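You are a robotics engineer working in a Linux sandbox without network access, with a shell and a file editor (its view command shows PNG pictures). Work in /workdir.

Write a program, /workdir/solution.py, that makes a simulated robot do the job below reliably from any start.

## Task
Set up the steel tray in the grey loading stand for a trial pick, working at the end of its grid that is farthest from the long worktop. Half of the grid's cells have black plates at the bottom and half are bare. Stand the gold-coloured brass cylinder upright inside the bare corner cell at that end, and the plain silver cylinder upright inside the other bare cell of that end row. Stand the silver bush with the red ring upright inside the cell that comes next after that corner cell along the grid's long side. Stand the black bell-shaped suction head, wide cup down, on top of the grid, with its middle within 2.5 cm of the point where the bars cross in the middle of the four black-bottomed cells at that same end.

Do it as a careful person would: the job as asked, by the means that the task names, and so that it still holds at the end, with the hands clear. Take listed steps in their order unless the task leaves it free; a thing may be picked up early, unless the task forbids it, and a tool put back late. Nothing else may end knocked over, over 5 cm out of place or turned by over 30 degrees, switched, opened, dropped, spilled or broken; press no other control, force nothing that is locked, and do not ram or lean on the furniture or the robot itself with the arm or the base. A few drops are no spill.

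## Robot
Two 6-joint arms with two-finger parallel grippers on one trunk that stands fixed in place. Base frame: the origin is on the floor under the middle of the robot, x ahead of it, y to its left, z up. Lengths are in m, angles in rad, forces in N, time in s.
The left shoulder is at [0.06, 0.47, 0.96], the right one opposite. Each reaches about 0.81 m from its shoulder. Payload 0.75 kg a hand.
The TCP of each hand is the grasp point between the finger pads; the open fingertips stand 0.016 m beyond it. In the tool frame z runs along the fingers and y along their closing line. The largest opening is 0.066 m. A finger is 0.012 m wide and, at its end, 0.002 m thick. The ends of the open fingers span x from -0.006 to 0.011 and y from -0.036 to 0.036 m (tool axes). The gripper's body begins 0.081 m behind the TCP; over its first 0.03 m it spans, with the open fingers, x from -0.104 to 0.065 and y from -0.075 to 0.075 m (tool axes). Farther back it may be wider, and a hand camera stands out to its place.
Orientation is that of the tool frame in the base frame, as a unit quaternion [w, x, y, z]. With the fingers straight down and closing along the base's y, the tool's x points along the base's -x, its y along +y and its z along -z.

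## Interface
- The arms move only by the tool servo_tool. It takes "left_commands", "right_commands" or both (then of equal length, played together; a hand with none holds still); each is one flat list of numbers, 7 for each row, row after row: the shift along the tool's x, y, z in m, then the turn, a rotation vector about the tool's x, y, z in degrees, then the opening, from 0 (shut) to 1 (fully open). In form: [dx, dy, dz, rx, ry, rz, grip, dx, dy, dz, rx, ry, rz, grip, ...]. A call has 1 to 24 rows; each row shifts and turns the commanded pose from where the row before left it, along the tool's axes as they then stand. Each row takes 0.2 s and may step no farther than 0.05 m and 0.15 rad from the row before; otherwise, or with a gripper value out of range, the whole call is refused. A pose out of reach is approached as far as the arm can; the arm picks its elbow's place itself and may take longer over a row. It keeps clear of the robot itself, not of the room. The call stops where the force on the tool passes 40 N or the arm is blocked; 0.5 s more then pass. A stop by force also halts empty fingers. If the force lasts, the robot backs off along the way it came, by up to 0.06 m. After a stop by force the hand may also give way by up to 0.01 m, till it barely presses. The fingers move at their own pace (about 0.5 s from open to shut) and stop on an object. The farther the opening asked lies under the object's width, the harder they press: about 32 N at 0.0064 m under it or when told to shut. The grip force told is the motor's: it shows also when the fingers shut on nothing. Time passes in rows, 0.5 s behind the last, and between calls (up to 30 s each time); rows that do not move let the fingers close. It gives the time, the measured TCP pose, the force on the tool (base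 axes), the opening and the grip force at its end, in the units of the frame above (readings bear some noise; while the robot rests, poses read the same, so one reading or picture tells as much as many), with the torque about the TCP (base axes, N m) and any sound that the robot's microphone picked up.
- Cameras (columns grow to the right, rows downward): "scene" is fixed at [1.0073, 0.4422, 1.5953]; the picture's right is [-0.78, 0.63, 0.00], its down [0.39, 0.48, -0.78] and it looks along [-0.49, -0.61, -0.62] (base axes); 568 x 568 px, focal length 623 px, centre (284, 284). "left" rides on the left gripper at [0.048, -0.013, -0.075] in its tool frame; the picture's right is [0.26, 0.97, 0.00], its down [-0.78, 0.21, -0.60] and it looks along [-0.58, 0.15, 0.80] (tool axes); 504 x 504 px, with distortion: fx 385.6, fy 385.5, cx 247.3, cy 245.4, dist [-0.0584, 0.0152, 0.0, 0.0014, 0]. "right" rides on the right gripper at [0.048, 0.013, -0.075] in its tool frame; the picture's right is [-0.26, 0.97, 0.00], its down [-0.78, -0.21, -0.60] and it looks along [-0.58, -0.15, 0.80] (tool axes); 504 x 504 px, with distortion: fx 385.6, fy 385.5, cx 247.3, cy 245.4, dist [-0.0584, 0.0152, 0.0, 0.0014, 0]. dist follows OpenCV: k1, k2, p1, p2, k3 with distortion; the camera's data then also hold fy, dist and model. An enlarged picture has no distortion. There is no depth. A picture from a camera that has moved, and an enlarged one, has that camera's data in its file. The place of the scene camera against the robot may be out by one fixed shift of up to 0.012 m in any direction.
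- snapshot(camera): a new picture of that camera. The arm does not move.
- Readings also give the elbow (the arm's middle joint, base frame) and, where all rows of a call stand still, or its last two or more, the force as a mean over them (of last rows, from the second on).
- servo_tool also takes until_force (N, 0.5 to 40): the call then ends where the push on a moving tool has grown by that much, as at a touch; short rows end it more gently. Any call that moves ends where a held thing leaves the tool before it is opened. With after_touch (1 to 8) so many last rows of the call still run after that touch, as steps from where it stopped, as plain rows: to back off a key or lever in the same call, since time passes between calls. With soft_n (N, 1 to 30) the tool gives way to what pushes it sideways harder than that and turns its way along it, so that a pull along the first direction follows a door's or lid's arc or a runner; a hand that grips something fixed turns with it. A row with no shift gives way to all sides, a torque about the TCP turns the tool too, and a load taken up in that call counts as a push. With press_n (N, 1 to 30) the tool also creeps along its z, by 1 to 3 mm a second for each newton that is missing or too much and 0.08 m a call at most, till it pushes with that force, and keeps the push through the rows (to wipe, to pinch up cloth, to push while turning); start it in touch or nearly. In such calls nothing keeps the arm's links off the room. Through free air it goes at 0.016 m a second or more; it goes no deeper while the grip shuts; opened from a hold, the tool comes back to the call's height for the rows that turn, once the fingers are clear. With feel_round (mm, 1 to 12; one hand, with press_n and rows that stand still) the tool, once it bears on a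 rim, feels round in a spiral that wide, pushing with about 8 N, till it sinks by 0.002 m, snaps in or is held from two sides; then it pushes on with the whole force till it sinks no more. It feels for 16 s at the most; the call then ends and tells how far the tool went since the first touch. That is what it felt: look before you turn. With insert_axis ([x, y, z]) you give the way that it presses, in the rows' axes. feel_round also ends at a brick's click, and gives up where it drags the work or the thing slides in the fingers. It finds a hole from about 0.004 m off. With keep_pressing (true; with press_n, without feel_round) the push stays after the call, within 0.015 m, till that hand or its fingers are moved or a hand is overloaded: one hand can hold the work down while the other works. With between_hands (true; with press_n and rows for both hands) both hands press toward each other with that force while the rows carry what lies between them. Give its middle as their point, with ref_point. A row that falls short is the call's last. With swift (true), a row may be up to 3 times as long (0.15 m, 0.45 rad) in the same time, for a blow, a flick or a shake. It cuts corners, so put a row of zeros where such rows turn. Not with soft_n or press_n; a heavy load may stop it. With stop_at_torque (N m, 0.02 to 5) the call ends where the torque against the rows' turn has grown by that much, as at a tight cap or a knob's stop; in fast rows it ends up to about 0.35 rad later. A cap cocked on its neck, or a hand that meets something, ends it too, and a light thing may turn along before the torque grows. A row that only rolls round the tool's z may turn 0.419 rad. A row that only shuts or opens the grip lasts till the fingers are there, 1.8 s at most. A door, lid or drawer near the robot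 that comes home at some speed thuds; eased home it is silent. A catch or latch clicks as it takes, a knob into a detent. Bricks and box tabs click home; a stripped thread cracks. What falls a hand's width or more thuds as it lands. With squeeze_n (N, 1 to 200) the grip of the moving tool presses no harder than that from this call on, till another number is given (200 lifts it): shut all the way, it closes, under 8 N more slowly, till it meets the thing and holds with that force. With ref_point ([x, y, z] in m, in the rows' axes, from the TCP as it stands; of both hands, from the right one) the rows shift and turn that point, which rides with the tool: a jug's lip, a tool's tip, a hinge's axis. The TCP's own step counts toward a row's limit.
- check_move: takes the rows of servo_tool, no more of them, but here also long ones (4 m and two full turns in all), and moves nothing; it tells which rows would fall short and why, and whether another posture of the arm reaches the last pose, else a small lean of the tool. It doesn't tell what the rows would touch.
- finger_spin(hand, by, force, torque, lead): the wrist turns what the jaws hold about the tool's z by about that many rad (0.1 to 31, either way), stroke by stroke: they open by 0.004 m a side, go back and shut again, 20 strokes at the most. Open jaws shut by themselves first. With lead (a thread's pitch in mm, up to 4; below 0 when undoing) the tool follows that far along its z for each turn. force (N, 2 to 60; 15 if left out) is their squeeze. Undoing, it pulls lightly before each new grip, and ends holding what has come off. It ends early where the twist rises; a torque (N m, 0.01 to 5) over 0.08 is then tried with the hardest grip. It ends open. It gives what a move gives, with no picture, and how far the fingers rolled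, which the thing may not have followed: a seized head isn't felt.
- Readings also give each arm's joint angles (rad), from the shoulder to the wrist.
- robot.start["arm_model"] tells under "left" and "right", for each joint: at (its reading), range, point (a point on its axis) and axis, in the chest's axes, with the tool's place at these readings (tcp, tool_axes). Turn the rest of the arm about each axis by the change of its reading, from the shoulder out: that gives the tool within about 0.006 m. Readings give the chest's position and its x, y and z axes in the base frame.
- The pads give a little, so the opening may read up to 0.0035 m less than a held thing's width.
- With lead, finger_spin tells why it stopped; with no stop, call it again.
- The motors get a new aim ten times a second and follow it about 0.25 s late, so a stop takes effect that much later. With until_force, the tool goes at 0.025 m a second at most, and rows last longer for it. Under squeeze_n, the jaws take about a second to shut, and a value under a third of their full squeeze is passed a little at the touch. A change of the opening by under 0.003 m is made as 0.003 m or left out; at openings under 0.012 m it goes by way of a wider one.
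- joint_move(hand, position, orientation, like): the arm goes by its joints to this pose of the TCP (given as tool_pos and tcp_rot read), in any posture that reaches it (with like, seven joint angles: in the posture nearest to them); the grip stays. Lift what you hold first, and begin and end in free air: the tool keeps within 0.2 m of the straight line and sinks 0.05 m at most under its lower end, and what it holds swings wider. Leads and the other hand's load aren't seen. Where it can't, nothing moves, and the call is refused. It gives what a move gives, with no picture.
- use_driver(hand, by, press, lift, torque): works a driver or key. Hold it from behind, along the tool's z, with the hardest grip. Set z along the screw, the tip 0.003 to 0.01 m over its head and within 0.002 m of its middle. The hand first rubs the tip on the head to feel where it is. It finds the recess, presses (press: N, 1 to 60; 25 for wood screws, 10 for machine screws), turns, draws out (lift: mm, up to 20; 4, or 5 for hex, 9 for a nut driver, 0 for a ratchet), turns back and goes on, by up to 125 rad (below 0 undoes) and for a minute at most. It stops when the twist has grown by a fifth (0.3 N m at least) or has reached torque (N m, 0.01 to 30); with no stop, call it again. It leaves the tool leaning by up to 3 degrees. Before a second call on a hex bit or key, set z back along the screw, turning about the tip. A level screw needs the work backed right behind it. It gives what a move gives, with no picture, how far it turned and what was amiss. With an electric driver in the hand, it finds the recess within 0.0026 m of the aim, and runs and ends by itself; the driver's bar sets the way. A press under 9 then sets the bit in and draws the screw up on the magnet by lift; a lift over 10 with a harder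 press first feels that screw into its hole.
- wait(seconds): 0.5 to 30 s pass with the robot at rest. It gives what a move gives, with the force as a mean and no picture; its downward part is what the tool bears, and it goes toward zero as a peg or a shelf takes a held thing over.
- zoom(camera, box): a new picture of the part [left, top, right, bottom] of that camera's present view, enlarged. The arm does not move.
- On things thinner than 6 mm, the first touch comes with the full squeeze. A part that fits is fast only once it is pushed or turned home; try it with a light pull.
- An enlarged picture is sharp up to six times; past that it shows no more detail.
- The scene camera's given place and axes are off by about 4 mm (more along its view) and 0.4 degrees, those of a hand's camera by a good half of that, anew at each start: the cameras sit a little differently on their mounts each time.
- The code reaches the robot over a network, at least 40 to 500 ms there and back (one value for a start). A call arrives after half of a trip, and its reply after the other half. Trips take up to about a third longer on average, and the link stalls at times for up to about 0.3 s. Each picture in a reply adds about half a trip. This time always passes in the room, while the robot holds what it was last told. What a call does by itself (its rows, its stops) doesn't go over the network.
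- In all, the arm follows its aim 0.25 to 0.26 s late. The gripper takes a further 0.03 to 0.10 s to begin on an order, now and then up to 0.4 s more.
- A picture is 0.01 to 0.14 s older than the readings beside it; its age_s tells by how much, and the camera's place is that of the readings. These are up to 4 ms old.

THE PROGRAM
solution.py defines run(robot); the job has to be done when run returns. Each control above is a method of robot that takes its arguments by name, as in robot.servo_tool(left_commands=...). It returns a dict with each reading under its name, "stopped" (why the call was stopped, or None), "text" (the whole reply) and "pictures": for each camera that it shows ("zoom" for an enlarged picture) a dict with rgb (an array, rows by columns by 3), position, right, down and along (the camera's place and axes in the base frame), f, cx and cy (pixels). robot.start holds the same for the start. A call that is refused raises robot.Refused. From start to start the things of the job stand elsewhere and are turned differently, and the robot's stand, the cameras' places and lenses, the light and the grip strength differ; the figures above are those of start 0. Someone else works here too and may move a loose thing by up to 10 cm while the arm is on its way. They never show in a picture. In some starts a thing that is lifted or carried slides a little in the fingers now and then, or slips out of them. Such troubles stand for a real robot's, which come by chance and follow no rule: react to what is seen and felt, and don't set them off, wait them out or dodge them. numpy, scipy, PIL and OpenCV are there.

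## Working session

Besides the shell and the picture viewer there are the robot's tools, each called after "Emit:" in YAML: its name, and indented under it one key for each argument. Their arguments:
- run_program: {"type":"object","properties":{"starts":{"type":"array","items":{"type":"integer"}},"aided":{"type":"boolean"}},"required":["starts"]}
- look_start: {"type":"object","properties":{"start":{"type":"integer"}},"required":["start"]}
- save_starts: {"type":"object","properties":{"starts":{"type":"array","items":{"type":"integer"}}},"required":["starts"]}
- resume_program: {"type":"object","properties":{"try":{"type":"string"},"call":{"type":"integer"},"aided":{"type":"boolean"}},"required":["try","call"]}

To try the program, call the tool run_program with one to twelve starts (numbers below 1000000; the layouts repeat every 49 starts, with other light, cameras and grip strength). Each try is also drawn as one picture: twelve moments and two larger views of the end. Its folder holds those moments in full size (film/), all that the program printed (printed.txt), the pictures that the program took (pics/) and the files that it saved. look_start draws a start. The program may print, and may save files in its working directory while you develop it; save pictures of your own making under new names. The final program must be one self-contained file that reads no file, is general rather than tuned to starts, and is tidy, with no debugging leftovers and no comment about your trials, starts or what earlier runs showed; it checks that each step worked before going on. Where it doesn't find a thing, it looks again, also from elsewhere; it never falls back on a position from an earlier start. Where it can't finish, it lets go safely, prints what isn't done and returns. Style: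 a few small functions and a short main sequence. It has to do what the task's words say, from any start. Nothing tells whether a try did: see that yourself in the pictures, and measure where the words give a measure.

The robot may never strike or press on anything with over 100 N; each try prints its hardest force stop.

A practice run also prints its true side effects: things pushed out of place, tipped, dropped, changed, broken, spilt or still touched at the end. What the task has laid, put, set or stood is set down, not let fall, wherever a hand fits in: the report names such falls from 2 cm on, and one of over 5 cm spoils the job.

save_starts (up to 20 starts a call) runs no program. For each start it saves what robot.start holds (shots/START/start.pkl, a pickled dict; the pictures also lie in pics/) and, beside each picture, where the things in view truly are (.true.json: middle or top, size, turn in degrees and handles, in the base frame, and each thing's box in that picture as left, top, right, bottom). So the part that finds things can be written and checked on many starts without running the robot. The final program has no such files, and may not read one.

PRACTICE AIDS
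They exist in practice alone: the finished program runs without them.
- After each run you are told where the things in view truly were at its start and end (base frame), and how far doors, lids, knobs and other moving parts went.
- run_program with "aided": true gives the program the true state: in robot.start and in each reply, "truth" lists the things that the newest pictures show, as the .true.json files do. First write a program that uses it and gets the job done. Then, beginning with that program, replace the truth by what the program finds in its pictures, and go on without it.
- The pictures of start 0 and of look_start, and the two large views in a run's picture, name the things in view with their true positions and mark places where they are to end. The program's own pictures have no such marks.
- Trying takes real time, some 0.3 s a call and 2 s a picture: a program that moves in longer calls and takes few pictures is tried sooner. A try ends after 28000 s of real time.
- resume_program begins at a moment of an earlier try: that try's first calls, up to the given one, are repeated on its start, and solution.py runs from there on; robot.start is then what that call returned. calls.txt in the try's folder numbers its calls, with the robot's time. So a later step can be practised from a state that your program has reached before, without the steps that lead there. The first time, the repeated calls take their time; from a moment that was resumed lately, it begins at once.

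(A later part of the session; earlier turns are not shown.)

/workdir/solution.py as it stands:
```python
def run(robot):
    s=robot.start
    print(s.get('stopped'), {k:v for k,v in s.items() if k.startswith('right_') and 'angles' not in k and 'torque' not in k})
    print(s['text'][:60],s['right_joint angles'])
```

```bash
cd /workdir && cp dev/final_v10.py solution.py && wc -l solution.py dev/prog.py && cat dev/prog.py
```

```text
  1136 solution.py
  1158 dev/prog.py
  2294 total
"""Sets up the steel tray for a trial pick: three parts into cells of its grid, the suction head on top of it.

Things are found by fitting the edges of their known shapes to the pictures. The scene camera tells roughly where they
are; the hand's camera then measures them, and the grid, against the fingers. A part that cannot go straight to its
place, because it has fallen over or stands too far out, is first stood up on the rim of the stand.
"""
import itertools
from collections import Counter, defaultdict, namedtuple
from functools import partial

import cv2
import numpy as np
from scipy.spatial.transform import Rotation

UP = np.array([0.0, 0.0, 1.0])

# Heights in the loading stand: its rim, the guide bars, the grid's top, the deck round the grid, the cells' floor.
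RIM_Z, BAR_Z, GRID_Z, DECK_Z, FLOOR_Z = 0.860, 0.845, 0.840, 0.830, 0.795
PLATE_Z = 0.803

# The grid's frame lies in the middle of its top, with x along its long side and y toward the black half. The robot
# works from the stand's free end, so x points to the long worktop and the end to be set up is the one at -x.
PITCH, CELL = np.array([0.0665, 0.0655]), 0.058
FRAME = (0.0, -0.002), (0.224, 0.145)

# In that frame: the inner edges of the rim and the guide bars, and places by which a route passes the open corners.
RIM_X, RIM_Y, BAR_Y = -0.33, 0.22, 0.20
GATES = ((-0.38, 0.04), (-0.38, 0.27), (-0.2, 0.265), (-0.125, 0.262), (-0.133, 0.15), (-0.07, 0.2))

# The gripper, in the tool's frame: the middle of the pads, a finger's outline, the body as boxes (with a margin), and
# the side from which it comes to a part so that its camera sees that part.
FULL_OPENING = 0.066
PAD = np.array([0.0045, 0.0, 0.005])
FINGER = np.array([[0.016, 0.013, -0.015], [0.009, 0.001, 0.016], [0.0002, 0.0, 0.016], [-0.0122, 0.0, -0.045]])
BODY = (((-0.042, -0.085, -0.11), (0.042, 0.085, -0.071)), ((0.055, -0.03, -0.11), (0.073, 0.03, -0.073)),
        ((-0.115, -0.035, -0.16), (-0.055, 0.035, -0.09)), ((-0.05, -0.05, -0.24), (0.05, 0.05, -0.15)))
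BACK = np.array([0.4, 0.0, -1.35])

# The arm. With its wrist farther than STRETCH from the shoulder, the joints' friction reads as a force that stops it.
ARM_LENGTH, STRETCH, WRIST_TO_TCP, EASY_TILT = 0.606, 0.56, 0.2, np.radians(22)

# profile and rings are (radius, height) pairs: the part's wall, and the circles that show on it. grip is where the
# pads take it. colour tells whether it is gold, red-ringed, light and black; match is the least at which a search
# takes a thing for this part. goal is in cells of the grid.
Part = namedtuple("Part", "name side profile rings grip colour match goal goal_z")
MIDDLE, ANY = UP * 0.03, np.nan
CYLINDER = ((0.0175, 0.0), (0.0175, 0.0595))
LIP_RADIUS, END_RADIUS = 0.0186, 0.0173
BUSH = ((0.0173, 0.0), (0.0173, 0.034), (0.0127, 0.038), (0.0127, 0.0565))
BUSH_RINGS = ((0.005, 0.0), *BUSH[:2], (0.0127, 0.043), (0.0127, 0.048), (0.0127, 0.0565), (0.005, 0.057))
BELL = ((0.028, 0.0), (0.028, 0.003), (0.0262, 0.009), (0.0222, 0.015), (0.018, 0.022), (0.015, 0.030),
        (0.0135, 0.038), (0.0135, 0.0475), (0.0283, 0.0476), (0.0283, 0.058))
BELL_RINGS = ((0.0245, -0.001), (0.028, 0.002), (0.0283, 0.0477), (0.0283, 0.058), (0.0062, 0.0635))
PARTS = (
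    Part("brass cylinder", "right", CYLINDER, CYLINDER, 0.050, (1, ANY, ANY, ANY), 0.45, (-2.5, -1.5), FLOOR_Z),
    Part("silver cylinder", "right", CYLINDER, CYLINDER, 0.050, (0, 0, 1, ANY), 0.46, (-2.5, -0.5), FLOOR_Z),
    Part("red-ringed bush", "right", BUSH, BUSH_RINGS, 0.0515, (ANY, 1, ANY, ANY), 0.28, (-1.5, -1.5), FLOOR_Z),
    Part("suction head", "left", BELL, BELL_RINGS, 0.049, (ANY, ANY, ANY, 1), 0.36, (-2.0, 1.0), GRID_Z),
)
BRASS = PARTS[0]

# A fit counts from MATCH on. A cost from IMPOSSIBLE on rules a posture out. TRIES is how often a part is gone for.
MATCH, IMPOSSIBLE, TRIES = 0.35, 100, 12


class Trouble(Exception):
    """A step did not work out."""


# ---------------------------------------------------------------- geometry

def turn(rotation_vector):
    return Rotation.from_rotvec(rotation_vector).as_matrix()


def spin_between(R, S):
    return Rotation.from_matrix(R.T @ S).as_rotvec()


def unit(v):
    return v / (np.linalg.norm(v, axis=-1, keepdims=True) + 1e-12)


def level(v):
    return v * [1, 1, 0]


def lattice(*ranges):
    return np.array(np.meshgrid(*ranges, indexing="ij")).reshape(len(ranges), -1).T


def align(a, b):
    """The smallest turn that takes direction a to b."""
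    return turn(unit(np.cross(a, b) + [1e-9, 0, 0]) * np.arccos(np.clip(a @ b, -1, 1)))


def tool_axes(heading, tilt):
    """The tool's axes with the fingers down, then tilted toward that heading with the hand's camera underneath."""
    return Rotation.from_euler("ZY", np.stack(np.broadcast_arrays(heading, np.pi - tilt), -1)).as_matrix()


class Pose(namedtuple("Pose", "p R")):
    """A place and its axes; `a @ b` chains two of them, and calling one carries points out of its frame."""

    def __call__(self, points):
        return points @ self.R.T + self.p

    def __matmul__(self, other):
        return Pose(self(other.p), self.R @ other.R)

    def inverse(self):
        return Pose(-self.p @ self.R, self.R.T)

    @property
    def axis(self):
        return self.R[:, 2]


def upright(p):
    return Pose(np.array(p, float), np.eye(3))


def posed(middle, axis):
    """The pose of a part, whose origin is its foot, from its middle and its axis."""
    return Pose(middle - MIDDLE[2] * axis, align(UP, axis))


def flipped(pose):
    return posed(pose(MIDDLE), -pose.axis)


def camera_pose(picture):
    axes = np.array([picture[k] for k in ("right", "down", "along")]).T
    return Pose(np.array(picture["position"], float), Rotation.from_matrix(axes).as_matrix())


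# ---------------------------------------------------------------- pictures

class View:
    """A picture with its edges, taken by a camera at a known pose."""

    def __init__(self, picture, camera):
        self.picture, self.camera = picture, camera
        self.rgb = cv2.GaussianBlur(picture["rgb"].astype(np.float32), (0, 0), 0.8)
        self.size = np.array(self.rgb.shape[1::-1])
        tone = 16 * np.sqrt(self.rgb + 8)
        gx, gy = (cv2.Sobel(tone, cv2.CV_32F, *order) / 8 for order in ((1, 0), (0, 1)))
        xx, yy, xy = (gx * gx).mean(2), (gy * gy).mean(2), (gx * gy).mean(2)
        self.strength = np.sqrt(np.hypot(xx - yy, 2 * xy))
        self.angle = 0.5 * np.arctan2(2 * xy, xx - yy)
        v, u = np.indices(self.angle.shape, np.float32)
        beside = [cv2.remap(self.strength, u + k * np.cos(self.angle), v + k * np.sin(self.angle), cv2.INTER_LINEAR)
                  for k in (-1, 1)]
        crest = (self.strength >= np.maximum(*beside)) * np.clip((self.strength - 0.8) / 3, 0, 1)
        self.crests = {0: np.stack([crest * np.cos(self.angle - k * np.pi / 12) ** 16 for k in range(12)])}

    def project(self, points):
        c = self.picture
        local = self.camera.inverse()(points)
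        depth = np.maximum(local[..., 2], 0.01)
        x, y = local[..., 0] / depth, local[..., 1] / depth
        if c.get("dist") is not None:
            k1, k2, p1, p2 = c["dist"][:4]
            r2 = x * x + y * y
            gain = 1 + r2 * (k1 + k2 * r2)
            x, y = x * gain + 2 * p1 * x * y + p2 * (r2 + 2 * x * x), y * gain + 2 * p2 * x * y + p1 * (r2 + 2 * y * y)
        return np.stack([c["f"] * x + c["cx"] - 0.5, c.get("fy", c["f"]) * y + c["cy"] - 0.5], -1)

    def inside(self, uv):
        return ((uv > 1) & (uv < self.size - 2)).all(-1)

    def pixel(self, uv):
        ij = np.clip(np.rint(uv), 0, self.size - 1).astype(np.intp)
        return ij[..., 1], ij[..., 0]

    def trace(self, points, tangents):
        """Where edge points fall in the picture, and the edges' normals there."""
        uv = self.project(points)
        return uv, unit(self.project(points + 1e-4 * tangents) - uv)[..., ::-1] * [-1, 1]

    def support(self, uv, normal, slack):
        """How clearly (0 to 1) the picture has an edge with that normal within `slack` pixels of each point."""
        if slack not in self.crests:
            spread = self.crests[0]
            for r in {int(np.ceil(share * slack)) for share in (0.4, 0.7, 1.0)}:
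                disc = cv2.getStructuringElement(cv2.MORPH_ELLIPSE, (2 * r + 1, 2 * r + 1))
                grown = np.stack([cv2.dilate(layer, disc) for layer in self.crests[0]])
                spread = np.maximum(spread, grown * (1 - 0.5 * (r / (slack + 1)) ** 2))
            self.crests[slack] = spread
        layer = np.rint(np.arctan2(normal[..., 1], normal[..., 0]) * 12 / np.pi).astype(np.intp) % 12
        return self.crests[slack][(layer, *self.pixel(uv))] * self.inside(uv)

    def nearest_edges(self, uv, normal, reach):
        """For each point, how far along its normal the likeliest edge lies, and how much that edge counts."""
        steps = np.arange(-reach, reach + 0.1, 0.5)
        probe = (uv[:, None] + steps[:, None] * normal[:, None]).astype(np.float32)
        power = cv2.remap(self.strength, probe[..., 0], probe[..., 1], cv2.INTER_CUBIC).clip(0)
        peak = (power > 1) & (power >= np.roll(power, 1, 1)) & (power > np.roll(power, -1, 1))
        peak[:, [0, -1]] = False
        aligned = np.cos(self.angle[self.pixel(probe)] - np.arctan2(normal[:, 1:], normal[:, :1])) ** 16
        merit = peak * self.inside(probe) * aligned * power / (power + 3) * np.exp(-0.5 * (steps / reach) ** 2)
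        return steps[merit.argmax(1)], merit.max(1)


# ---------------------------------------------------------------- shapes

def radius_at(part, height):
    radii, heights = np.transpose(part.profile)
    return np.interp(height, heights, radii, 0, 0)


def part_solid(part, spacing):
    points = lattice(*[np.arange(-0.03, 0.031, spacing)] * 2, np.arange(0, 0.06, spacing))
    return points[np.hypot(points[:, 0], points[:, 1]) < radius_at(part, points[:, 2])]


def loose(width):
    """The opening that frees a part held at that width. Fingers on the bush's neck must clear its body as well."""
    return max(width, 2 * BUSH[0][0]) + 0.009


def finger_solid(*widths):
    depth, across, outer, side, width = lattice(np.geomspace(0.012, 0.1, 9) - 0.012, (-1, 1), (0, 1), (-1, 1), widths).T
    return np.c_[PAD[0] + across * (0.005 + 0.22 * depth), side * (width / 2 + outer * (0.003 + 0.3 * depth)),
                 0.017 - depth]


def gripper_solid(width):
    boxes = [lattice(*[np.linspace(a, b, int((b - a) / 0.03) + 2) for a, b in zip(*box)]) for box in BODY]
    return np.vstack([finger_solid(width), *boxes])


def part_edges(part, eye, spacing=0.002):
    """The edges of a part that can be seen from `eye`, as points and tangents, all in the part's frame."""
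    bearing, edges = np.arctan2(eye[1], eye[0]), []
    for r, z in part.rings:
        a = bearing + np.linspace(0, 2 * np.pi, int(2 * np.pi * r / spacing), endpoint=False)
        edges.append(np.c_[r * np.cos(a), r * np.sin(a), z + 0 * a, -np.sin(a), np.cos(a), 0 * a])
    for (r0, z0), (r1, z1) in zip(part.profile, part.profile[1:]):
        slope = (r1 - r0) / (z1 - z0)
        grazing = (r0 + slope * (eye[2] - z0)) / np.hypot(*eye[:2])
        z = np.arange(z0 + spacing / 2, z1, spacing)
        for a in bearing + np.arccos(grazing) * np.array([-1, 1]) if abs(grazing) < 1 else ():
            spoke = np.array([np.cos(a), np.sin(a)])
            edges.append(np.c_[np.outer(r0 + slope * (z - z0), spoke), z, np.tile([*slope * spoke, 1], (len(z), 1))])
    points, tangents = np.hsplit(np.vstack(edges), 2)
    rays = points[:, None] + unit(eye - points)[:, None] * np.arange(0.002, 0.08, 0.002)[:, None]
    hidden = np.hypot(rays[..., 0], rays[..., 1]) < radius_at(part, rays[..., 2]) - 0.0004
    return points[~hidden.any(1)], tangents[~hidden.any(1)]


def finger_corners(width):
    return [(FINGER + [0, width / 2, 0]) * [1, side, 1] for side in (-1, 1)]


def finger_edges(width):
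    edges = [np.c_[np.linspace(a, b, 20)[1:-1], np.tile(unit(b - a), (18, 1))]
             for corners in finger_corners(width) for a, b in zip(corners, corners[1:])]
    return np.hsplit(np.vstack(edges), 2)


def grid_edges(view, grid, covers=()):
    """The edges of the grid's top, evenly spread over the picture, but not in glare or behind the `covers`."""
    boxes = [(PITCH * cell, np.full(2, CELL / 2)) for cell in lattice(np.arange(-2.5, 3), np.arange(-1.5, 2))]
    edges = []
    for (middle, half), side, axis in itertools.product([*boxes, FRAME], (-1, 1), (0, 1)):
        along = np.arange(-half[axis], half[axis], 0.001)
        edge = np.tile([*middle, 0, 1 - axis, axis, 0], (len(along), 1))
        edge[:, axis] += along
        edge[:, 1 - axis] += side * half[1 - axis]
        edges.append(edge)
    points, tangents = np.hsplit(np.vstack(edges), 2)
    covered = cv2.erode((view.rgb.min(2) > 245).astype(np.uint8), np.ones((9, 9)))
    for polygon in covers:
        cv2.fillConvexPoly(covered, cv2.convexHull(view.project(polygon).clip(-4000, 4000).astype(np.int32)), 1)
    uv = view.project(grid(points))
    length = np.linalg.norm(view.project(grid(points + 0.001 * tangents)) - uv, axis=1)
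    run = np.cumsum(length * view.inside(uv) * (covered[view.pixel(uv)] == 0))
    kept = np.diff(run // 7, prepend=0) > 0
    return points[kept], tangents[kept]


class Terrain:
    """How high the stand, and the given parts on it, rise at each place."""
    STEP, SIZE = 0.002, 600

    def __init__(self, grid, poses):
        self.grid = grid
        xy = (np.moveaxis(np.indices((self.SIZE, self.SIZE)), 0, -1) - self.SIZE // 2) * self.STEP
        rim = (xy[..., 0] < RIM_X) | (np.abs(xy[..., 1]) > RIM_Y)
        cell = ((np.abs(xy % PITCH - PITCH / 2) < CELL / 2) & (np.abs(xy) < [3, 2] * PITCH)).all(-1)
        frame = (np.abs(xy - FRAME[0]) < FRAME[1]).all(-1)
        self.map = np.select([rim, np.abs(xy[..., 1]) > BAR_Y, cell, frame], [RIM_Z, BAR_Z, FLOOR_Z, GRID_Z], DECK_Z)
        for part, pose in poses.items():
            points = pose(part_solid(part, 0.0015))
            np.maximum.at(self.map, self.index(points), points[:, 2])
        self.halo = cv2.dilate(self.map * (self.map > RIM_Z + 0.01), np.ones((15, 15))) + 0.018

    def index(self, points):
        ij = np.rint(self.grid.inverse()(points) / self.STEP).astype(np.intp) + self.SIZE // 2
        return ij[..., 0].clip(0, self.SIZE - 1), ij[..., 1].clip(0, self.SIZE - 1)

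    def height(self, points, margin=0.0):
        """The greatest height within the margin round each point."""
        around = unit(lattice((-1, 0, 1), (-1, 0, 1), [0])) * margin if margin else [0]
        return np.max([self.map[self.index(points + d)] for d in around], 0)

    def gap(self, solid, margin=0.0):
        return (solid[..., 2] - self.height(solid, margin)).min(-1)

    def crowding(self, solid):
        """How deep the solid comes into a margin round the parts that rise above the rim."""
< truncated lines 317-868 >
...* part.profile[-1][0]
    from_above, from_below = np.radians(np.arange(-94, 95, 2)), np.radians(np.arange(90, 271, 4))
    yield Grip(part.grip, top, min(top + 0.02, FULL_OPENING), from_above, 0.0)
    yield Grip(part.grip + 0.005, top, top + 0.009, from_above, 0.6)
    yield Grip(0.008, foot, foot + 0.01, from_below, 0.0)
    if part.profile == CYLINDER:
        yield Grip(0.054, top, top + 0.008, from_below, 0.8)


def easiest_postures(hand, terrain, grip, opening, middle, frame, tilts):
    """For each of the grip's angles, the cheapest way round to hold a part there: cost, tool's axes, part's axis."""
    angles, headings = lattice(np.arange(len(tilts)), np.radians(np.arange(0, 360, 10))).T
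    angles = angles.astype(int)
    R = frame @ tool_axes(headings, tilts[angles])
    axis = -(R * np.c_[np.sin(grip.angles), 0 * tilts, np.cos(grip.angles)][angles, None]).sum(-1)
    p = middle + (grip.height - MIDDLE[2]) * axis - R @ PAD
    cost = np.max([hand.effort(p + d, R) for d in (0, UP * 0.035, 0.06 * R @ BACK + UP * 0.02)], 0)
    free = cost < IMPOSSIBLE
    solid, closing = (points @ R[free].transpose(0, 2, 1) + p[free, None]
                      for points in (gripper_solid(opening), finger_solid(*np.linspace(grip.width, opening, 4))))
    swept = np.hstack([solid + d * R[free, None] @ BACK for d in (0, 0.012, 0.025, 0.05)])
    gap = terrain.gap(swept)
    cost[free] += 60 * np.maximum(0.003 - gap, 0) + IMPOSSIBLE * (gap < -0.003) + 25 * terrain.crowding(swept)
    cost[free] += 200 * np.clip(-terrain.gap(closing), 0, 0.015)
    cost += 3 * np.abs(axis @ hand.outward(middle))
    best = cost.reshape(len(tilts), -1).argmin(1) + np.arange(len(tilts)) * 36
    return cost[best], R[best], axis[best]


def best_plan(hand, terrain, part, pose, feet, lying, limit):
    """The cheapest way to take the part and to stand it, or lay it, on one of these places."""
    plans = []
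    for grip in grips(part):
        taking, pick_axes, _ = easiest_postures(hand, terrain, grip, grip.opening, pose(MIDDLE), pose.R, grip.angles)
        tilts = grip.angles - lying * np.sign(np.sin(grip.angles)) * np.pi / 2
        for foot in feet if taking.min() < IMPOSSIBLE else ():
            middle, opening = foot + (UP * part.profile[0][0] if lying else MIDDLE), loose(grip.width) - 0.003
            putting, place_axes, axis = easiest_postures(hand, terrain, grip, opening, middle, np.eye(3), tilts)
            total = taking + putting + IMPOSSIBLE * (putting > limit) + grip.cost + 2 * np.linalg.norm(middle - pose.p)
            k = total.argmin()
            target = posed(middle, axis[k])
            plans.append(Plan(total[k], grip, grip.angles[k], pose, pick_axes[k], target, place_axes[k]))
    return min(plans, key=lambda plan: plan.cost, default=None)


def plan_move(hand, owner, scene, part):
    """Plans to put the part in its place; failing that, to stand it or lay it on the rim within its owner's reach."""
    terrain, pose = scene.terrain(without=part), scene.poses[part]
    rim = scene.grid(np.vstack([lattice([-0.385], np.arange(-0.24, 0.25, 0.06), [RIM_Z - GRID_Z]),
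                                lattice(np.arange(-0.34, -0.1, 0.05), (-0.27, 0.27), [RIM_Z - GRID_Z])]))
    free = np.maximum(terrain.height(rim, 0.03), terrain.height(rim, 0.06)) < RIM_Z + 0.01
    rim = rim[free & (np.abs(owner.distance(rim) - 0.48) < 0.12)]
    for feet, lying, limit in (([scene.goal(part).p], False, 1.2), (rim, False, 6), (rim, True, 6))[hand is not owner:]:
        plan = best_plan(hand, terrain, part, pose, feet, lying, limit)
        if plan and plan.cost < IMPOSSIBLE:
            LOG('plan', plan.cost, plan.grip.height, np.degrees(plan.angle), 'pick', plan.pick_axes[:, 2].round(2), plan.pick_axes[:, 0].round(2), 'to', plan.target.p, plan.target.axis.round(2), plan.place_axes[:, 2].round(2))
            return plan
    raise Trouble("the fingers cannot get at it")


def plan_route(hand, scene, terrain, part, start, end):
    """Places some 5 cm apart, on a way that keeps off the stand's open corners and the other parts."""
    def sampled(corners):
        legs = [np.linspace(a, b, int(np.linalg.norm(b - a) / 0.005) + 2)[1:] for a, b in zip(corners, corners[1:])]
        return np.vstack([corners[0], *legs])

    def cost(points):
        x, y, _ = scene.grid.inverse()(points).T
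        near_hole = np.clip(1 - (x + 0.285 - 0.55 * (np.abs(y) - 0.07)) / 0.08, 0, 1)
        near_hole *= (x > RIM_X - 0.025) & (np.abs(y) > 0.07) & (np.abs(y) < RIM_Y + 0.025)
        blocked = terrain.height(points, part.profile[0][0] + 0.012) > RIM_Z + 0.005
        ground = terrain.height(points)
        hard_to_reach = 2 * (ground < DECK_Z) + (ground < RIM_Z) * np.clip(100 * (hand.distance(points) - 0.6), 0, 6)
        return (1 + 6 * near_hole + 15 * blocked + hard_to_reach).sum()

    gates = scene.grid(np.array([(x, np.copysign(y, hand.shoulder[1]), 0) for x, y in GATES]))
    vias = [via for n in range(3) for via in itertools.permutations(gates, n)]
    points = min((sampled(level(np.array([start, *via, end]))) for via in vias), key=cost)
    return points[np.linspace(0, len(points) - 1, max(len(points) // 11, 1) + 2).astype(int)]


# ---------------------------------------------------------------- the steps of a move

def pick(hand, part, plan):
    """Takes the part, and gives its pose in the tool's frame."""
    pose, R, hold = plan.start, plan.pick_axes, UP * plan.grip.height
    hand.move(pose(hold) + R @ (0.07 * BACK - PAD) + UP * 0.06, R, plan.grip.opening)
    hand.move(pose(hold) + R @ (0.045 * BACK - PAD), R, step=0.02)
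    pose = sight(hand, part, pose, 0.01)
    R = align(plan.start.axis, pose.axis) @ R
    for _ in range(4):
        hand.shift(pose(hold) + R @ (0.022 * BACK - PAD) - hand.pose.p, R=R, step=0.015)
        before, pose = pose, sight(hand, part, pose, 0.004)
        if np.linalg.norm(pose(hold) - before(hold)) < 0.006:
            break
    for allowed in (0.0015, 0.0015, 0.0015, 0.003, 0.003, 0.004, 0.004):
        miss = pose(hold) - hand.pose(PAD)
        if np.linalg.norm(miss) > allowed:
            hand.shift(miss, step=0.01)
    LOG('miss', pose(hold) - hand.pose(PAD))
    hand.grip(0)
    if abs(hand.width - plan.grip.width) > 0.006:
        raise Trouble("the fingers did not close on it")
    held = hand.pose.inverse() @ sight(hand, part, pose, 0.004)
    LOG('held', held(hold) - PAD, hand.width)
    if np.linalg.norm(held(hold) - PAD) > 0.008:
        raise Trouble("the grip is askew")
    return held


def thread(hand, held, point):
    """Brings the held part's middle onto the upright through that point, and along it to the point, in small steps."""
    for _ in range(12):
        miss = point - hand.pose(held(MIDDLE))
        if np.linalg.norm(miss) > 0.0025:
            hand.shift(level(miss) + UP * np.clip(miss[2], -0.005, 0.005), step=0.005)
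            LOG('centre', hand.pose(held(MIDDLE)) - point)


def draw_out(hand, scene, part, held):
    """Rights a part that is down in a cell and draws it up through the cell's middle, seeing that the grid stays."""
    pose = hand.pose @ held
    cell = scene.grid(np.r_[(scene.grid.inverse()(pose(MIDDLE))[:2] // PITCH + 0.5) * PITCH, 0])
    before = scene.grid_height(cell)
    for height in (0.008, 0.038):
        held = line_up(hand, scene, part, held, posed(cell, UP * np.sign(pose.axis[2])))
        thread(hand, held, cell + UP * height)
    if scene.grid_height(cell) > before + 0.01:
        thread(hand, held, cell)
        raise Trouble("it is caught under the bars")


def lift(hand, part, held):
    """Lifts the part off the ground, sees that it comes along, and gives its pose in the tool's frame."""
    hand.rise(hand.pose.p[2] + 0.018)
    now = hand.pose.inverse() @ sight(hand, part, hand.pose @ held, 0.008)
    if np.linalg.norm(now(MIDDLE) - held(MIDDLE)) > 0.007:
        raise Trouble("it slides in the fingers")
    return now


def carry(hand, scene, part, held, plan):
    """Brings the part over its target, low above the stand, and turns it on the way as it is to be set down."""
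    terrain = scene.terrain(without=part)
    route = plan_route(hand, scene, terrain, part, hand.pose(held(MIDDLE)), plan.target(MIDDLE))
    tilt = np.clip(plan.angle, EASY_TILT, 2 * EASY_TILT)
    turns = [hand.pose.R, *[hand.posture(place + UP * (RIM_Z + 0.075), tilt, STRETCH - 0.03) for place in route[1:-1]],
             align(plan.place_axes @ held.axis, plan.target.axis) @ plan.place_axes]
    stops = [Pose(place - level(R @ held(MIDDLE)), R) for place, R in zip(route, turns)]
    solid = np.vstack([held(part_solid(part, 0.005)), gripper_solid(hand.width)])

    def safe_height(a, b):
        spin = spin_between(a.R, b.R)
        swept = np.vstack([Pose(a.p + t * (b.p - a.p), a.R @ turn(t * spin))(solid) for t in np.linspace(0, 1, 12)])
        return 0.02 + 0.012 * max(np.linalg.norm(spin) - 0.3, 0) - terrain.gap(swept, 0.012)

    legs = [safe_height(a, b) for a, b in zip(stops, stops[1:])]
    hand.rise(legs[0])
    for stop, height in zip(stops[1:], np.maximum(legs, [*legs[1:], 0])):
        by = stop.p + UP * height - hand.pose.p
        # Friction holds the arm well below its aim while it rises or draws in, and lets go when it reaches outward.
        sag = hand.aim[2] - hand.pose.p[2]
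        reaching = by @ hand.outward(stop.p) > 0.005 and by[2] < 0.01
        coming_sag = min(sag, 0.01) if reaching else max(sag, 0.036 * hand.distance(stop.p))
        hand.shift(by + UP * max(coming_sag - sag, -0.022), R=stop.R, step=0.016)
        LOG('carry', hand.pose.p - stop.p - UP * height, stop.p + UP * height, hand.pose.p[2] - hand.aim[2])


def line_up(hand, scene, part, held, target):
    """Measures how the part now sits in the fingers and where the hand is, and turns the part as its target asks."""
    view = hand.look()
    pose, match = fit_part(view, part, hand.pose @ held, 0.01)
    LOG('inhand', (hand.pose.inverse() @ pose)(MIDDLE) - held(MIDDLE), np.degrees(np.cross(pose.axis, (hand.pose @ held).axis)).round(1), match)
    if match < MATCH:
        raise Trouble("it is not seen in the fingers")
    held = hand.pose.inverse() @ pose
    hand.find_grid(view, scene.grid, 0.005, [pose(part_solid(part, 0.005))])
    axis = hand.pose.R @ held.axis
    LOG('lean', np.degrees(np.cross(axis, target.axis)).round(1))
    if axis @ target.axis < np.cos(0.05):
        hand.shift(UP * 0.005, R=align(axis, target.axis) @ hand.command.R @ hand.twist)
    return held


def set_down(hand, scene, part, held, target):
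    """Lowers the part onto its target till it rests there, and lets go."""
    start = hand.pose.p[2]
    for _ in range(3):
        held = line_up(hand, scene, part, held, target)
        drop = hand.pose(held(MIDDLE))[2] - target(MIDDLE)[2]
        for height in np.arange(0.005, drop - 0.003, 0.012)[::-1]:
            miss = target(MIDDLE) + UP * height - hand.pose(held(MIDDLE))
            if miss[2] < -0.03:
                break
            hand.shift(miss, step=0.008)
            LOG('down', hand.pose(held(MIDDLE)) - target(MIDDLE), height, hand.pose.p[2] - hand.aim[2])
        else:
            hand.touch_down(10)
        if hand.pose(held(MIDDLE))[2] < target(MIDDLE)[2] + 0.022:
            return let_go(hand)
        hand.rise(start)
    raise Trouble("something is in its way")


def let_go(hand):
    hand.grip(loose(hand.width))
    hand.rise(hand.pose.p[2] + 0.035)
    if hand.squeezing:
        raise Trouble("it clings to the fingers")


def deliver(hand, scene, part, held, plan):
    """Carries the part to its target and sets it down; after a hitch it starts anew, if the part is still held."""
    for tries_left in (2, 1, 0):
        try:
            carry(hand, scene, part, held, plan)
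            return set_down(hand, scene, part, held, plan.target)
        except Trouble as trouble:
            LOG('TROUBLE (held?)', str(trouble), hand.width)
            if not tries_left or hand.opening > 0 or abs(hand.width - plan.grip.width) > 0.004:
                raise


def move_part(hands, scene, part):
    """Takes the part one move nearer to its place; tells whether it has been set down there."""
    owner, pose = hands[part.side], scene.poses[part]
    hand = min(hands.values(), key=lambda h: min(h.distance(pose.p), 1) * (h is not owner or h.distance(pose.p) > 0.72))
    survey(hand, scene)
    if pose.axis[2] < 0.99 or pose.p[2] < RIM_Z - 0.005:
        examine(hand, scene, part)
    scene.misses[part].append(pose)
    plan = plan_move(hand, owner, scene, part)
    held = pick(hand, part, plan)
    scene.misses[part].clear()
    scene.refresh()
    for other in [other for other in scene.poses if other is not part and not scene.in_place(other)]:
        scene.find(other, [scene.where_it_was, scene.on_the_rim])
    if hand.pose(held(MIDDLE))[2] < GRID_Z + 0.002 + 0.01 * abs(plan.start.axis[2]):
        draw_out(hand, scene, part, held)
    deliver(hand, scene, part, lift(hand, part, held), plan)
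    scene.poses[part] = plan.target
    hand.park()
    return scene.in_place(part)


def back_off(hand):
    """Sets down whatever the hand still holds, and parks it."""
    for _ in range(3):
        try:
            if hand.opening == 0 or hand.squeezing:
                hand.grip(0)
                if hand.width > 0.015:
                    hand.move(level(hand.aim) + UP * hand.pose.p[2], step=0.008)
                    hand.touch_down(35)
                hand.grip(loose(hand.width) if hand.width > 0.015 else FULL_OPENING)
            return hand.park()
        except (Trouble, hand.robot.Refused):
            continue


def work(hands, scene):
    """Checks all parts and moves the first that is not in its place, over and over. Gives those that are done."""
    done, tries, wanted = set(), Counter(), list(PARTS)
    for _ in range(len(PARTS) * TRIES):
        try:
            seen = find_parts(hands, scene, wanted)
            done = {part for part in done.intersection(seen) if scene.in_place(part)}
            part = next((part for part in wanted if part not in done), None)
            if not part:
                break
            tries[part] += 1 if part in seen else TRIES // 3
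            if tries[part] >= TRIES:
                wanted.remove(part)
            elif part in seen and move_part(hands, scene, part):
                done.add(part)
        except (Trouble, scene.robot.Refused) as trouble:
            LOG('TROUBLE', str(trouble))
            for hand in hands.values():
                back_off(hand)
                hand.forget()
    return done


def run(robot):
    hands = {side: Hand(robot, side) for side in ("left", "right")}
    for hand in hands.values():
        back_off(hand)
    try:
        done = work(hands, Scene(robot))
    except Trouble as trouble:
        print("Stopped:", trouble)
        done = set()
    for part in PARTS:
        if part not in done:
            print("Not done: the", part.name, "is not in its place")
```

```bash
cd /workdir && sed -n 315,600p dev/prog.py
```

```text
# ---------------------------------------------------------------- fitting shapes to a picture

def nudged(pose, change, pivot):
    R = turn(change[3:])
    return Pose(pivot + R @ (pose.p - pivot) + change[:3], R @ pose.R)


def polish(view, edges, guess, doubt, pivot, change):
    """Robust least squares: improves a change (shift, turn) of the guess, and tells how well the edges then match."""
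    points, tangents = edges
    for reach in (8, 5, 3, 2, 2):
        pose = nudged(guess, change, pivot)
        uv, normal = view.trace(pose(points), tangents @ pose.R.T)
        offset, merit = view.nearest_edges(uv, normal, reach)
        slopes = np.array([((view.project(nudged(guess, change + d, pivot)(points)) - uv) * normal).sum(1)
                           for d in 1e-4 * np.eye(6)]) / 1e-4
        step = np.zeros(6)
        for _ in range(5):
            weighted = slopes * merit / (4 + 4 * ((offset - step @ slopes) / (0.3 * reach + 0.2)) ** 2)
            step = np.linalg.solve(weighted @ slopes.T + np.diag(doubt ** -2), weighted @ offset - change / doubt ** 2)
        change = change + step
    pose = nudged(guess, change, pivot)
    return change, view.support(*view.trace(pose(points), tangents @ pose.R.T), 1).mean()


def fit(view, edges, guess, doubt, pivot, tries=6000):
    """The pose near `guess` at which the edges match the picture best, and that match (0 to 1).

    doubt tells how far the guess may be off: along the three axes, and about them through `pivot`.
    """
    points, tangents = edges
    if len(points) < 20:
        return guess, 0.0
    rng, doubt = np.random.default_rng(tries), np.array(doubt) + 1e-7
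    few = rng.permutation(len(points))[:100]
    arms = guess(points[few]) - pivot
    normal = view.trace(arms + pivot, tangents[few] @ guess.R.T)[1]

    def merit(changes, slack):
        moved = arms @ turn(changes[:, 3:]).transpose(0, 2, 1) + pivot + changes[:, None, :3]
        return view.support(view.project(moved), normal, slack).mean(1) - 0.003 * ((changes / doubt) ** 2).sum(1)

    changes = rng.normal(size=(tries, 6)) * doubt
    for slack, keep in ((10, 200), (6, 100), (4, 50), (3, 6)):
        merits = np.concatenate([merit(batch, slack) for batch in np.array_split(changes, len(changes) // 2000 + 1)])
        best = changes[np.argsort(-merits)[:keep]]
        changes = np.repeat(best, tries // 2 // keep, 0)
        changes = np.vstack([best, changes + rng.normal(size=changes.shape) * doubt * 0.025 * slack])
    change, match = max((polish(view, edges, guess, doubt, pivot, c) for c in best), key=lambda result: result[1])
    return nudged(guess, change, pivot), match


def fit_part(view, part, pose, doubt):
    """The part's pose near the given one, which may be off by `doubt` (m), and how well its edges match there."""
    doubt = np.r_[np.broadcast_to(doubt, 3), [8 * np.max(doubt)] * 3]
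    for share, tries in ((1.0, 6000), (0.5, 600), (0.3, 300)):
        points, tangents = part_edges(part, pose.inverse()(view.camera.p))
        shown = view.inside(view.project(pose(points))) & (pose(points)[:, 2] > GRID_Z - 0.02)
        pose, match = fit(view, (points[shown], tangents[shown]), pose, share * doubt, pose(UP * 0.04), tries)
    return pose, match


def colour_match(view, part, pose, shifts=np.zeros((1, 3))):
    """How well (0 to 1) the colours agree with the part's, if it were at that pose plus each of the shifts."""
    eye = pose.inverse()(view.camera.p)
    a = np.arctan2(eye[1], eye[0]) + np.linspace(-0.9, 0.9, 5)

    def colours(*rings):
        points = np.vstack([np.c_[r * np.cos(a), r * np.sin(a), z + 0 * a] for r, z in rings])
        return np.moveaxis(view.rgb[view.pixel(view.project(pose(points) + shifts[:, None]))], -1, 0)

    wall = colours(*[(radius_at(part, z), z) for z in (0.026, 0.040, 0.047, 0.054)])
    r, g, b = wall[..., 5:]
    gold = ((np.minimum(r, g) - b) / (g + b + 20)).mean(1)
    r, g, b = colours((0.0127, 0.0455))
    red = ((r - g - 1.5 * np.maximum(g - b, 0)) / (r + g + 20)).mean(1)
    light = np.maximum(np.median(colours((0.011, 0.058)).max(0), 1), 1.6 * np.median(wall.max(0), 1))
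    darkest = np.percentile(wall.max(0), 25, axis=1)
    seen = np.clip([(gold - 0.08) / 0.12, (red - 0.06) / 0.12, (light - 100) / 50, (95 - darkest) / 30], 0, 1)
    return np.nanprod(1 - np.abs(seen.T - part.colour), axis=1)


Sighting = namedtuple("Sighting", "sure pose")


def recognise(view, part, guess, doubt):
    """Like fit_part, but the colours count as well."""
    pose, match = fit_part(view, part, guess, doubt)
    LOG('recognise', part.name, pose(MIDDLE), pose.axis.round(2), match, colour_match(view, part, pose)[0])
    return Sighting(match * colour_match(view, part, pose)[0], pose)


def surest(sightings):
    return max(sightings, key=lambda sighting: sighting.sure, default=Sighting(0.0, None))


def spot(view, part, middles, axes=UP[None]):
    """The few poses, out of these middles and axes, at which the picture looks most as if the part were there."""
    slack = int(np.ceil(0.0013 * view.picture["f"] / np.linalg.norm(middles.mean(0) - view.camera.p) - 0.3))
    merit = np.zeros((len(middles), len(axes)))
    tiles = np.unique((middles - middles.min(0)) // 0.12, axis=0, return_inverse=True)[1].ravel()
    for tile, k in itertools.product(range(tiles.max() + 1), range(len(axes))):
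        pose = posed(middles[tiles == tile].mean(0), axes[k])
        shifts = middles[tiles == tile] - pose(MIDDLE)
        points, tangents = part_edges(part, pose.inverse()(view.camera.p), 0.004)
        normal = view.trace(pose(points), tangents @ pose.R.T)[1]
        shape = view.support(view.project(pose(points) + shifts[:, None]), normal, slack).mean(1)
        merit[tiles == tile, k] = shape * (0.3 + 0.7 * colour_match(view, part, pose, shifts))
    enough = 0.6 * merit.max()
    for _ in range(4):
        i, k = np.unravel_index(merit.argmax(), merit.shape)
        if merit[i, k] >= enough:
            yield posed(middles[i], axes[k])
        merit[np.ix_(np.linalg.norm(middles - middles[i], axis=1) < 0.025, axes @ axes[k] > 0.85)] = 0


def shows_its_button(view, pose):
    """The suction head's two ends look alike, but for the bright button: is that seen where this pose has it?"""
    eye = pose.inverse()(view.camera.p)
    end = lattice((-0.002, 0.002), (-0.002, 0.002), [0.0635 if eye[2] > 0 else 0])
    return (view.rgb[view.pixel(view.project(pose(end)))].max() > 90) == (eye[2] > 0)


def foot_ring(view, pose, radius):
    """How clearly (0 to 1) a cylinder's foot ends in an edge of that radius."""
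    points, tangents = part_edges(BRASS._replace(rings=((radius, 0.0004),)), pose.inverse()(view.camera.p), 0.0007)
    points, tangents = points[tangents[:, 2] == 0], tangents[tangents[:, 2] == 0]
    if not len(points):
        return 0.0
    uv, normal = view.trace(pose(points), tangents @ pose.R.T)
    weight = ((view.project(pose(points * [1.05, 1.05, 1])) - uv) * normal).sum(1) ** 2
    probe = view.project(pose(points + UP * np.linspace(-0.0015, 0.0015, 13)[:, None, None])).astype(np.float32)
    power = cv2.remap(view.strength, probe[..., 0], probe[..., 1], cv2.INTER_LINEAR)
    aligned = np.cos(view.angle[view.pixel(probe)] - np.arctan2(normal[:, 1], normal[:, 0])) ** 8
    return np.average(aligned * power / (power + 4), 1, weight + 1e-9).max()


def lip_at_foot(view, pose):
    """The brass cylinder has a thin lip round its foot. Above 0 if it shows there rather than at this pose's top."""
    pose, match = fit_part(view, BRASS, pose, 0.005)
    foot, top = (foot_ring(view, p, LIP_RADIUS) - foot_ring(view, p, END_RADIUS) for p in (pose, flipped(pose)))
    LOG('lip', foot, top, match, pose.axis.round(2))
    return (foot - top) * (match > BRASS.match)


def recognise_fallen(view, part, near):
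    """Finds the part near that point, whichever way it lies."""
    z = np.linspace(1, -1, 500)[:275 if part.profile == CYLINDER else None]
    bearing = np.arange(len(z)) * np.pi * (3 - np.sqrt(5))
    axes = np.c_[np.sqrt(1 - z * z) * np.cos(bearing), np.sqrt(1 - z * z) * np.sin(bearing), z]
    middles = near + lattice(*[np.arange(-0.026, 0.027, 0.002)] * 2, [0]) @ view.camera.R.T
    found = [recognise(view, part, guess, 0.008) for guess in spot(view, part, middles, axes)]
    found += [recognise(view, part, sighting.pose, 0.012) for sighting in found]
    return surest(sighting for sighting in found if part.profile != BELL or shows_its_button(view, sighting.pose))


# ---------------------------------------------------------------- the scene camera

class Scene:
    """The fixed camera. It finds the grid first, which also tells how far its own height is off."""

    def __init__(self, robot):
        self.robot, self.shift = robot, np.zeros(3)
        self.refresh()
        self.grid = self.find_grid()
        self.stand, self.before = Terrain(self.grid, {}), self.whole
        self.poses, self.misses = {}, defaultdict(list)

    def view(self, picture):
        return View(picture, upright(self.shift) @ camera_pose(picture))

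    def refresh(self):
        self.whole = self.view(self.robot.snapshot(camera="scene")["pictures"]["scene"])

    def zoom(self, point, radius):
        size = self.whole.size[0]
        half = radius * self.whole.picture["f"] / np.linalg.norm(point - self.whole.camera.p)
        half = int(np.clip(half, size / 12, size / 2))
        u, v = np.clip(self.whole.project(point), half, size - half).astype(int).tolist()
        reply = self.robot.zoom(camera="scene", box=[u - half, v - half, u + half, v + half])
        return self.view(reply["pictures"]["zoom"])

    def likeliest_tray(self, places, R):
        """The place at which black plates show best under one half of a bright grid, and how well (-1 to 1)."""
        view = self.whole
        darkest = cv2.blur(cv2.erode(np.log(view.rgb.max(2) + 10), np.ones((7, 7))), (5, 5))
        top = lattice(np.arange(-0.24, 0.25, 0.02), np.arange(-0.16, 0.17, 0.02), [0])
        eye = ((view.camera.p - places) @ R)[:, None]
        bottom = (top + (top - eye) * (GRID_Z - PLATE_Z) / eye[..., 2:])[..., :2]
        black = (np.abs(top[:, :2]) < [3, 2] * PITCH - 0.004).all(-1)
        black = black & (np.abs(bottom - [0, 1] * PITCH) < [3, 1] * PITCH).all(-1)
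        uv = view.project(places[:, None] + top @ R.T)
        shown = view.inside(uv)
        a, b = (unit(shown * (q - (q * shown).sum(1, keepdims=True) / (shown.sum(1, keepdims=True) + 1e-6)))
                for q in (-darkest[view.pixel(uv)], black))
        likeness = (a * b).sum(1) * (shown.mean(1) > 0.6)
        return likeness.max(), Pose(places[likeness.argmax()], R)

    def find_grid(self):
        places = lattice(np.arange(0.4, 1.0, 0.012), np.arange(-0.4, 0.4, 0.012), [GRID_Z])
        neighbours = lattice([-1, 0, 1], [-1, 0, 1], [0]) * [*PITCH, 0]
        for radius in (0.2, 0.16, 0.25):
            turns = turn(np.outer(np.radians(np.arange(-20, 21, 5)), UP))
            grid = max((self.likeliest_tray(places, R) for R in turns), key=lambda found: found[0])[1]
            view = self.zoom(grid(np.array([-0.06, 0, 0])), radius)
            grid, match = fit(view, grid_edges(view, grid), grid, [0.015, 0.015, 0.004, 0, 0, 0.05], grid.p, 20000)
            grid = self.likeliest_tray(grid(neighbours), grid.R)[1]
            LOG('scene grid', grid.p, match)
            self.shift += UP * (GRID_Z - grid.p[2]) * (match > MATCH)
            self.refresh()
            if match > MATCH:
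                return Pose(level(grid.p) + UP * GRID_Z, grid.R)
        raise Trouble("the grid was not found")

    def grid_height(self, point):
        """How high that point of the grid seems to lie now."""
        view = self.zoom(point, 0.16)
        seen = fit(view, grid_edges(view, self.grid), self.grid, [0.003, 0.003, 0.012, 0.04, 0.04, 0.005], point)[0]
        down = view.camera.R[:, 1]
        LOG('grid height', (seen @ self.grid.inverse())(point) - point, ((seen @ self.grid.inverse())(point) - point) @ down / down[2])
        return point[2] + ((seen @ self.grid.inverse())(point) - point) @ down / down[2]

    def places(self, step):
        """Where the middle of a part can be on the stand."""
        places = self.grid(lattice(np.arange(-0.45, 0.25, step), np.arange(-0.34, 0.34, step), [0]))
        return level(places) + np.outer(self.stand.height(places), UP) + MIDDLE

    def rim_places(self):
        places = self.places(0.002)
        return places[places[:, 2] > RIM_Z + 0.01] * [1, 1, 0] + UP * RIM_Z + MIDDLE

    def inspect(self, part, guess):
        return recognise(self.zoom(guess(MIDDLE), 0.07), part, guess, (0.005, 0.005, 0))

    def where_it_was(self, part):
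        return [self.inspect(part, self.poses[part])] if part in self.poses else []

    def on_the_rim(self, part):
        return [self.inspect(part, guess) for guess in spot(self.whole, part, self.rim_places())]

    def where_it_changed(self, part):
        change = np.abs(np.sqrt(self.whole.rgb + 8) - np.sqrt(self.before.rgb + 8)).max(2)
        places = self.places(0.005)
        uv = self.whole.project(places)
        merit = cv2.GaussianBlur(np.clip(change - 0.3, 0, 1), (0, 0), 8)[self.whole.pixel(uv)] * self.whole.inside(uv)
        for _ in range(8):
            near = places[merit.argmax()]
            if merit.max() > 0.4:
                LOG('change', near, merit.max())
                yield recognise_fallen(self.zoom(near, 0.07), part, near)
            merit[np.linalg.norm((places - near) * [1, 1, 2], axis=1) < 0.05] = 0

    def toppled_there(self, part):
        for near in [self.poses[part](MIDDLE)] if part in self.poses else []:
            yield recognise_fallen(self.zoom(near, 0.07), part, near)

    def find(self, part, searches):
        """Tries these searches till one is sure of the part; notes its pose, and tells whether it was found."""
        best = surest([])
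        for search in searches:
            if best.sure < part.match + 0.08:
                best = surest([best, *(self.weighed(part, *seen) for seen in search(part) if seen.pose)])
        if best.sure > part.match:
            self.poses[part] = self.right_way_up(part, best.pose)
        return best.sure > part.match

    def weighed(self, part, sure, pose):
        """A sighting counts less inside the stand, and not at all in another part or where two picks have missed."""
        def near(other):
            return np.linalg.norm(other(MIDDLE) - pose(MIDDLE)) < 0.027

        solid = pose(part_solid(part, 0.005))
        buried = (solid[:, 2] < self.stand.height(solid) - 0.008).mean()
        taken = any(near(there) for other, there in self.poses.items() if other is not part)
        misses = sum(near(there) and abs(there.axis @ pose.axis) > 0.9 for there in self.misses[part])
        return Sighting(sure * (1 - 2 * buried) * (not taken and misses < 2), pose)

    def right_way_up(self, part, pose):
        """A cylinder's outline has like ends. Its top is the end that was so before, or the one that fell forward."""
        before = self.poses.get(part, pose)
        top = 4 * level(before.axis) + UP + 0.4 * unit(level(self.goal(part).p - before.p))
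        return flipped(pose) if part.profile == CYLINDER and pose.axis @ top < 0 else pose

    def terrain(self, without):
        return Terrain(self.grid, {part: pose for part, pose in self.poses.items() if part is not without})
```

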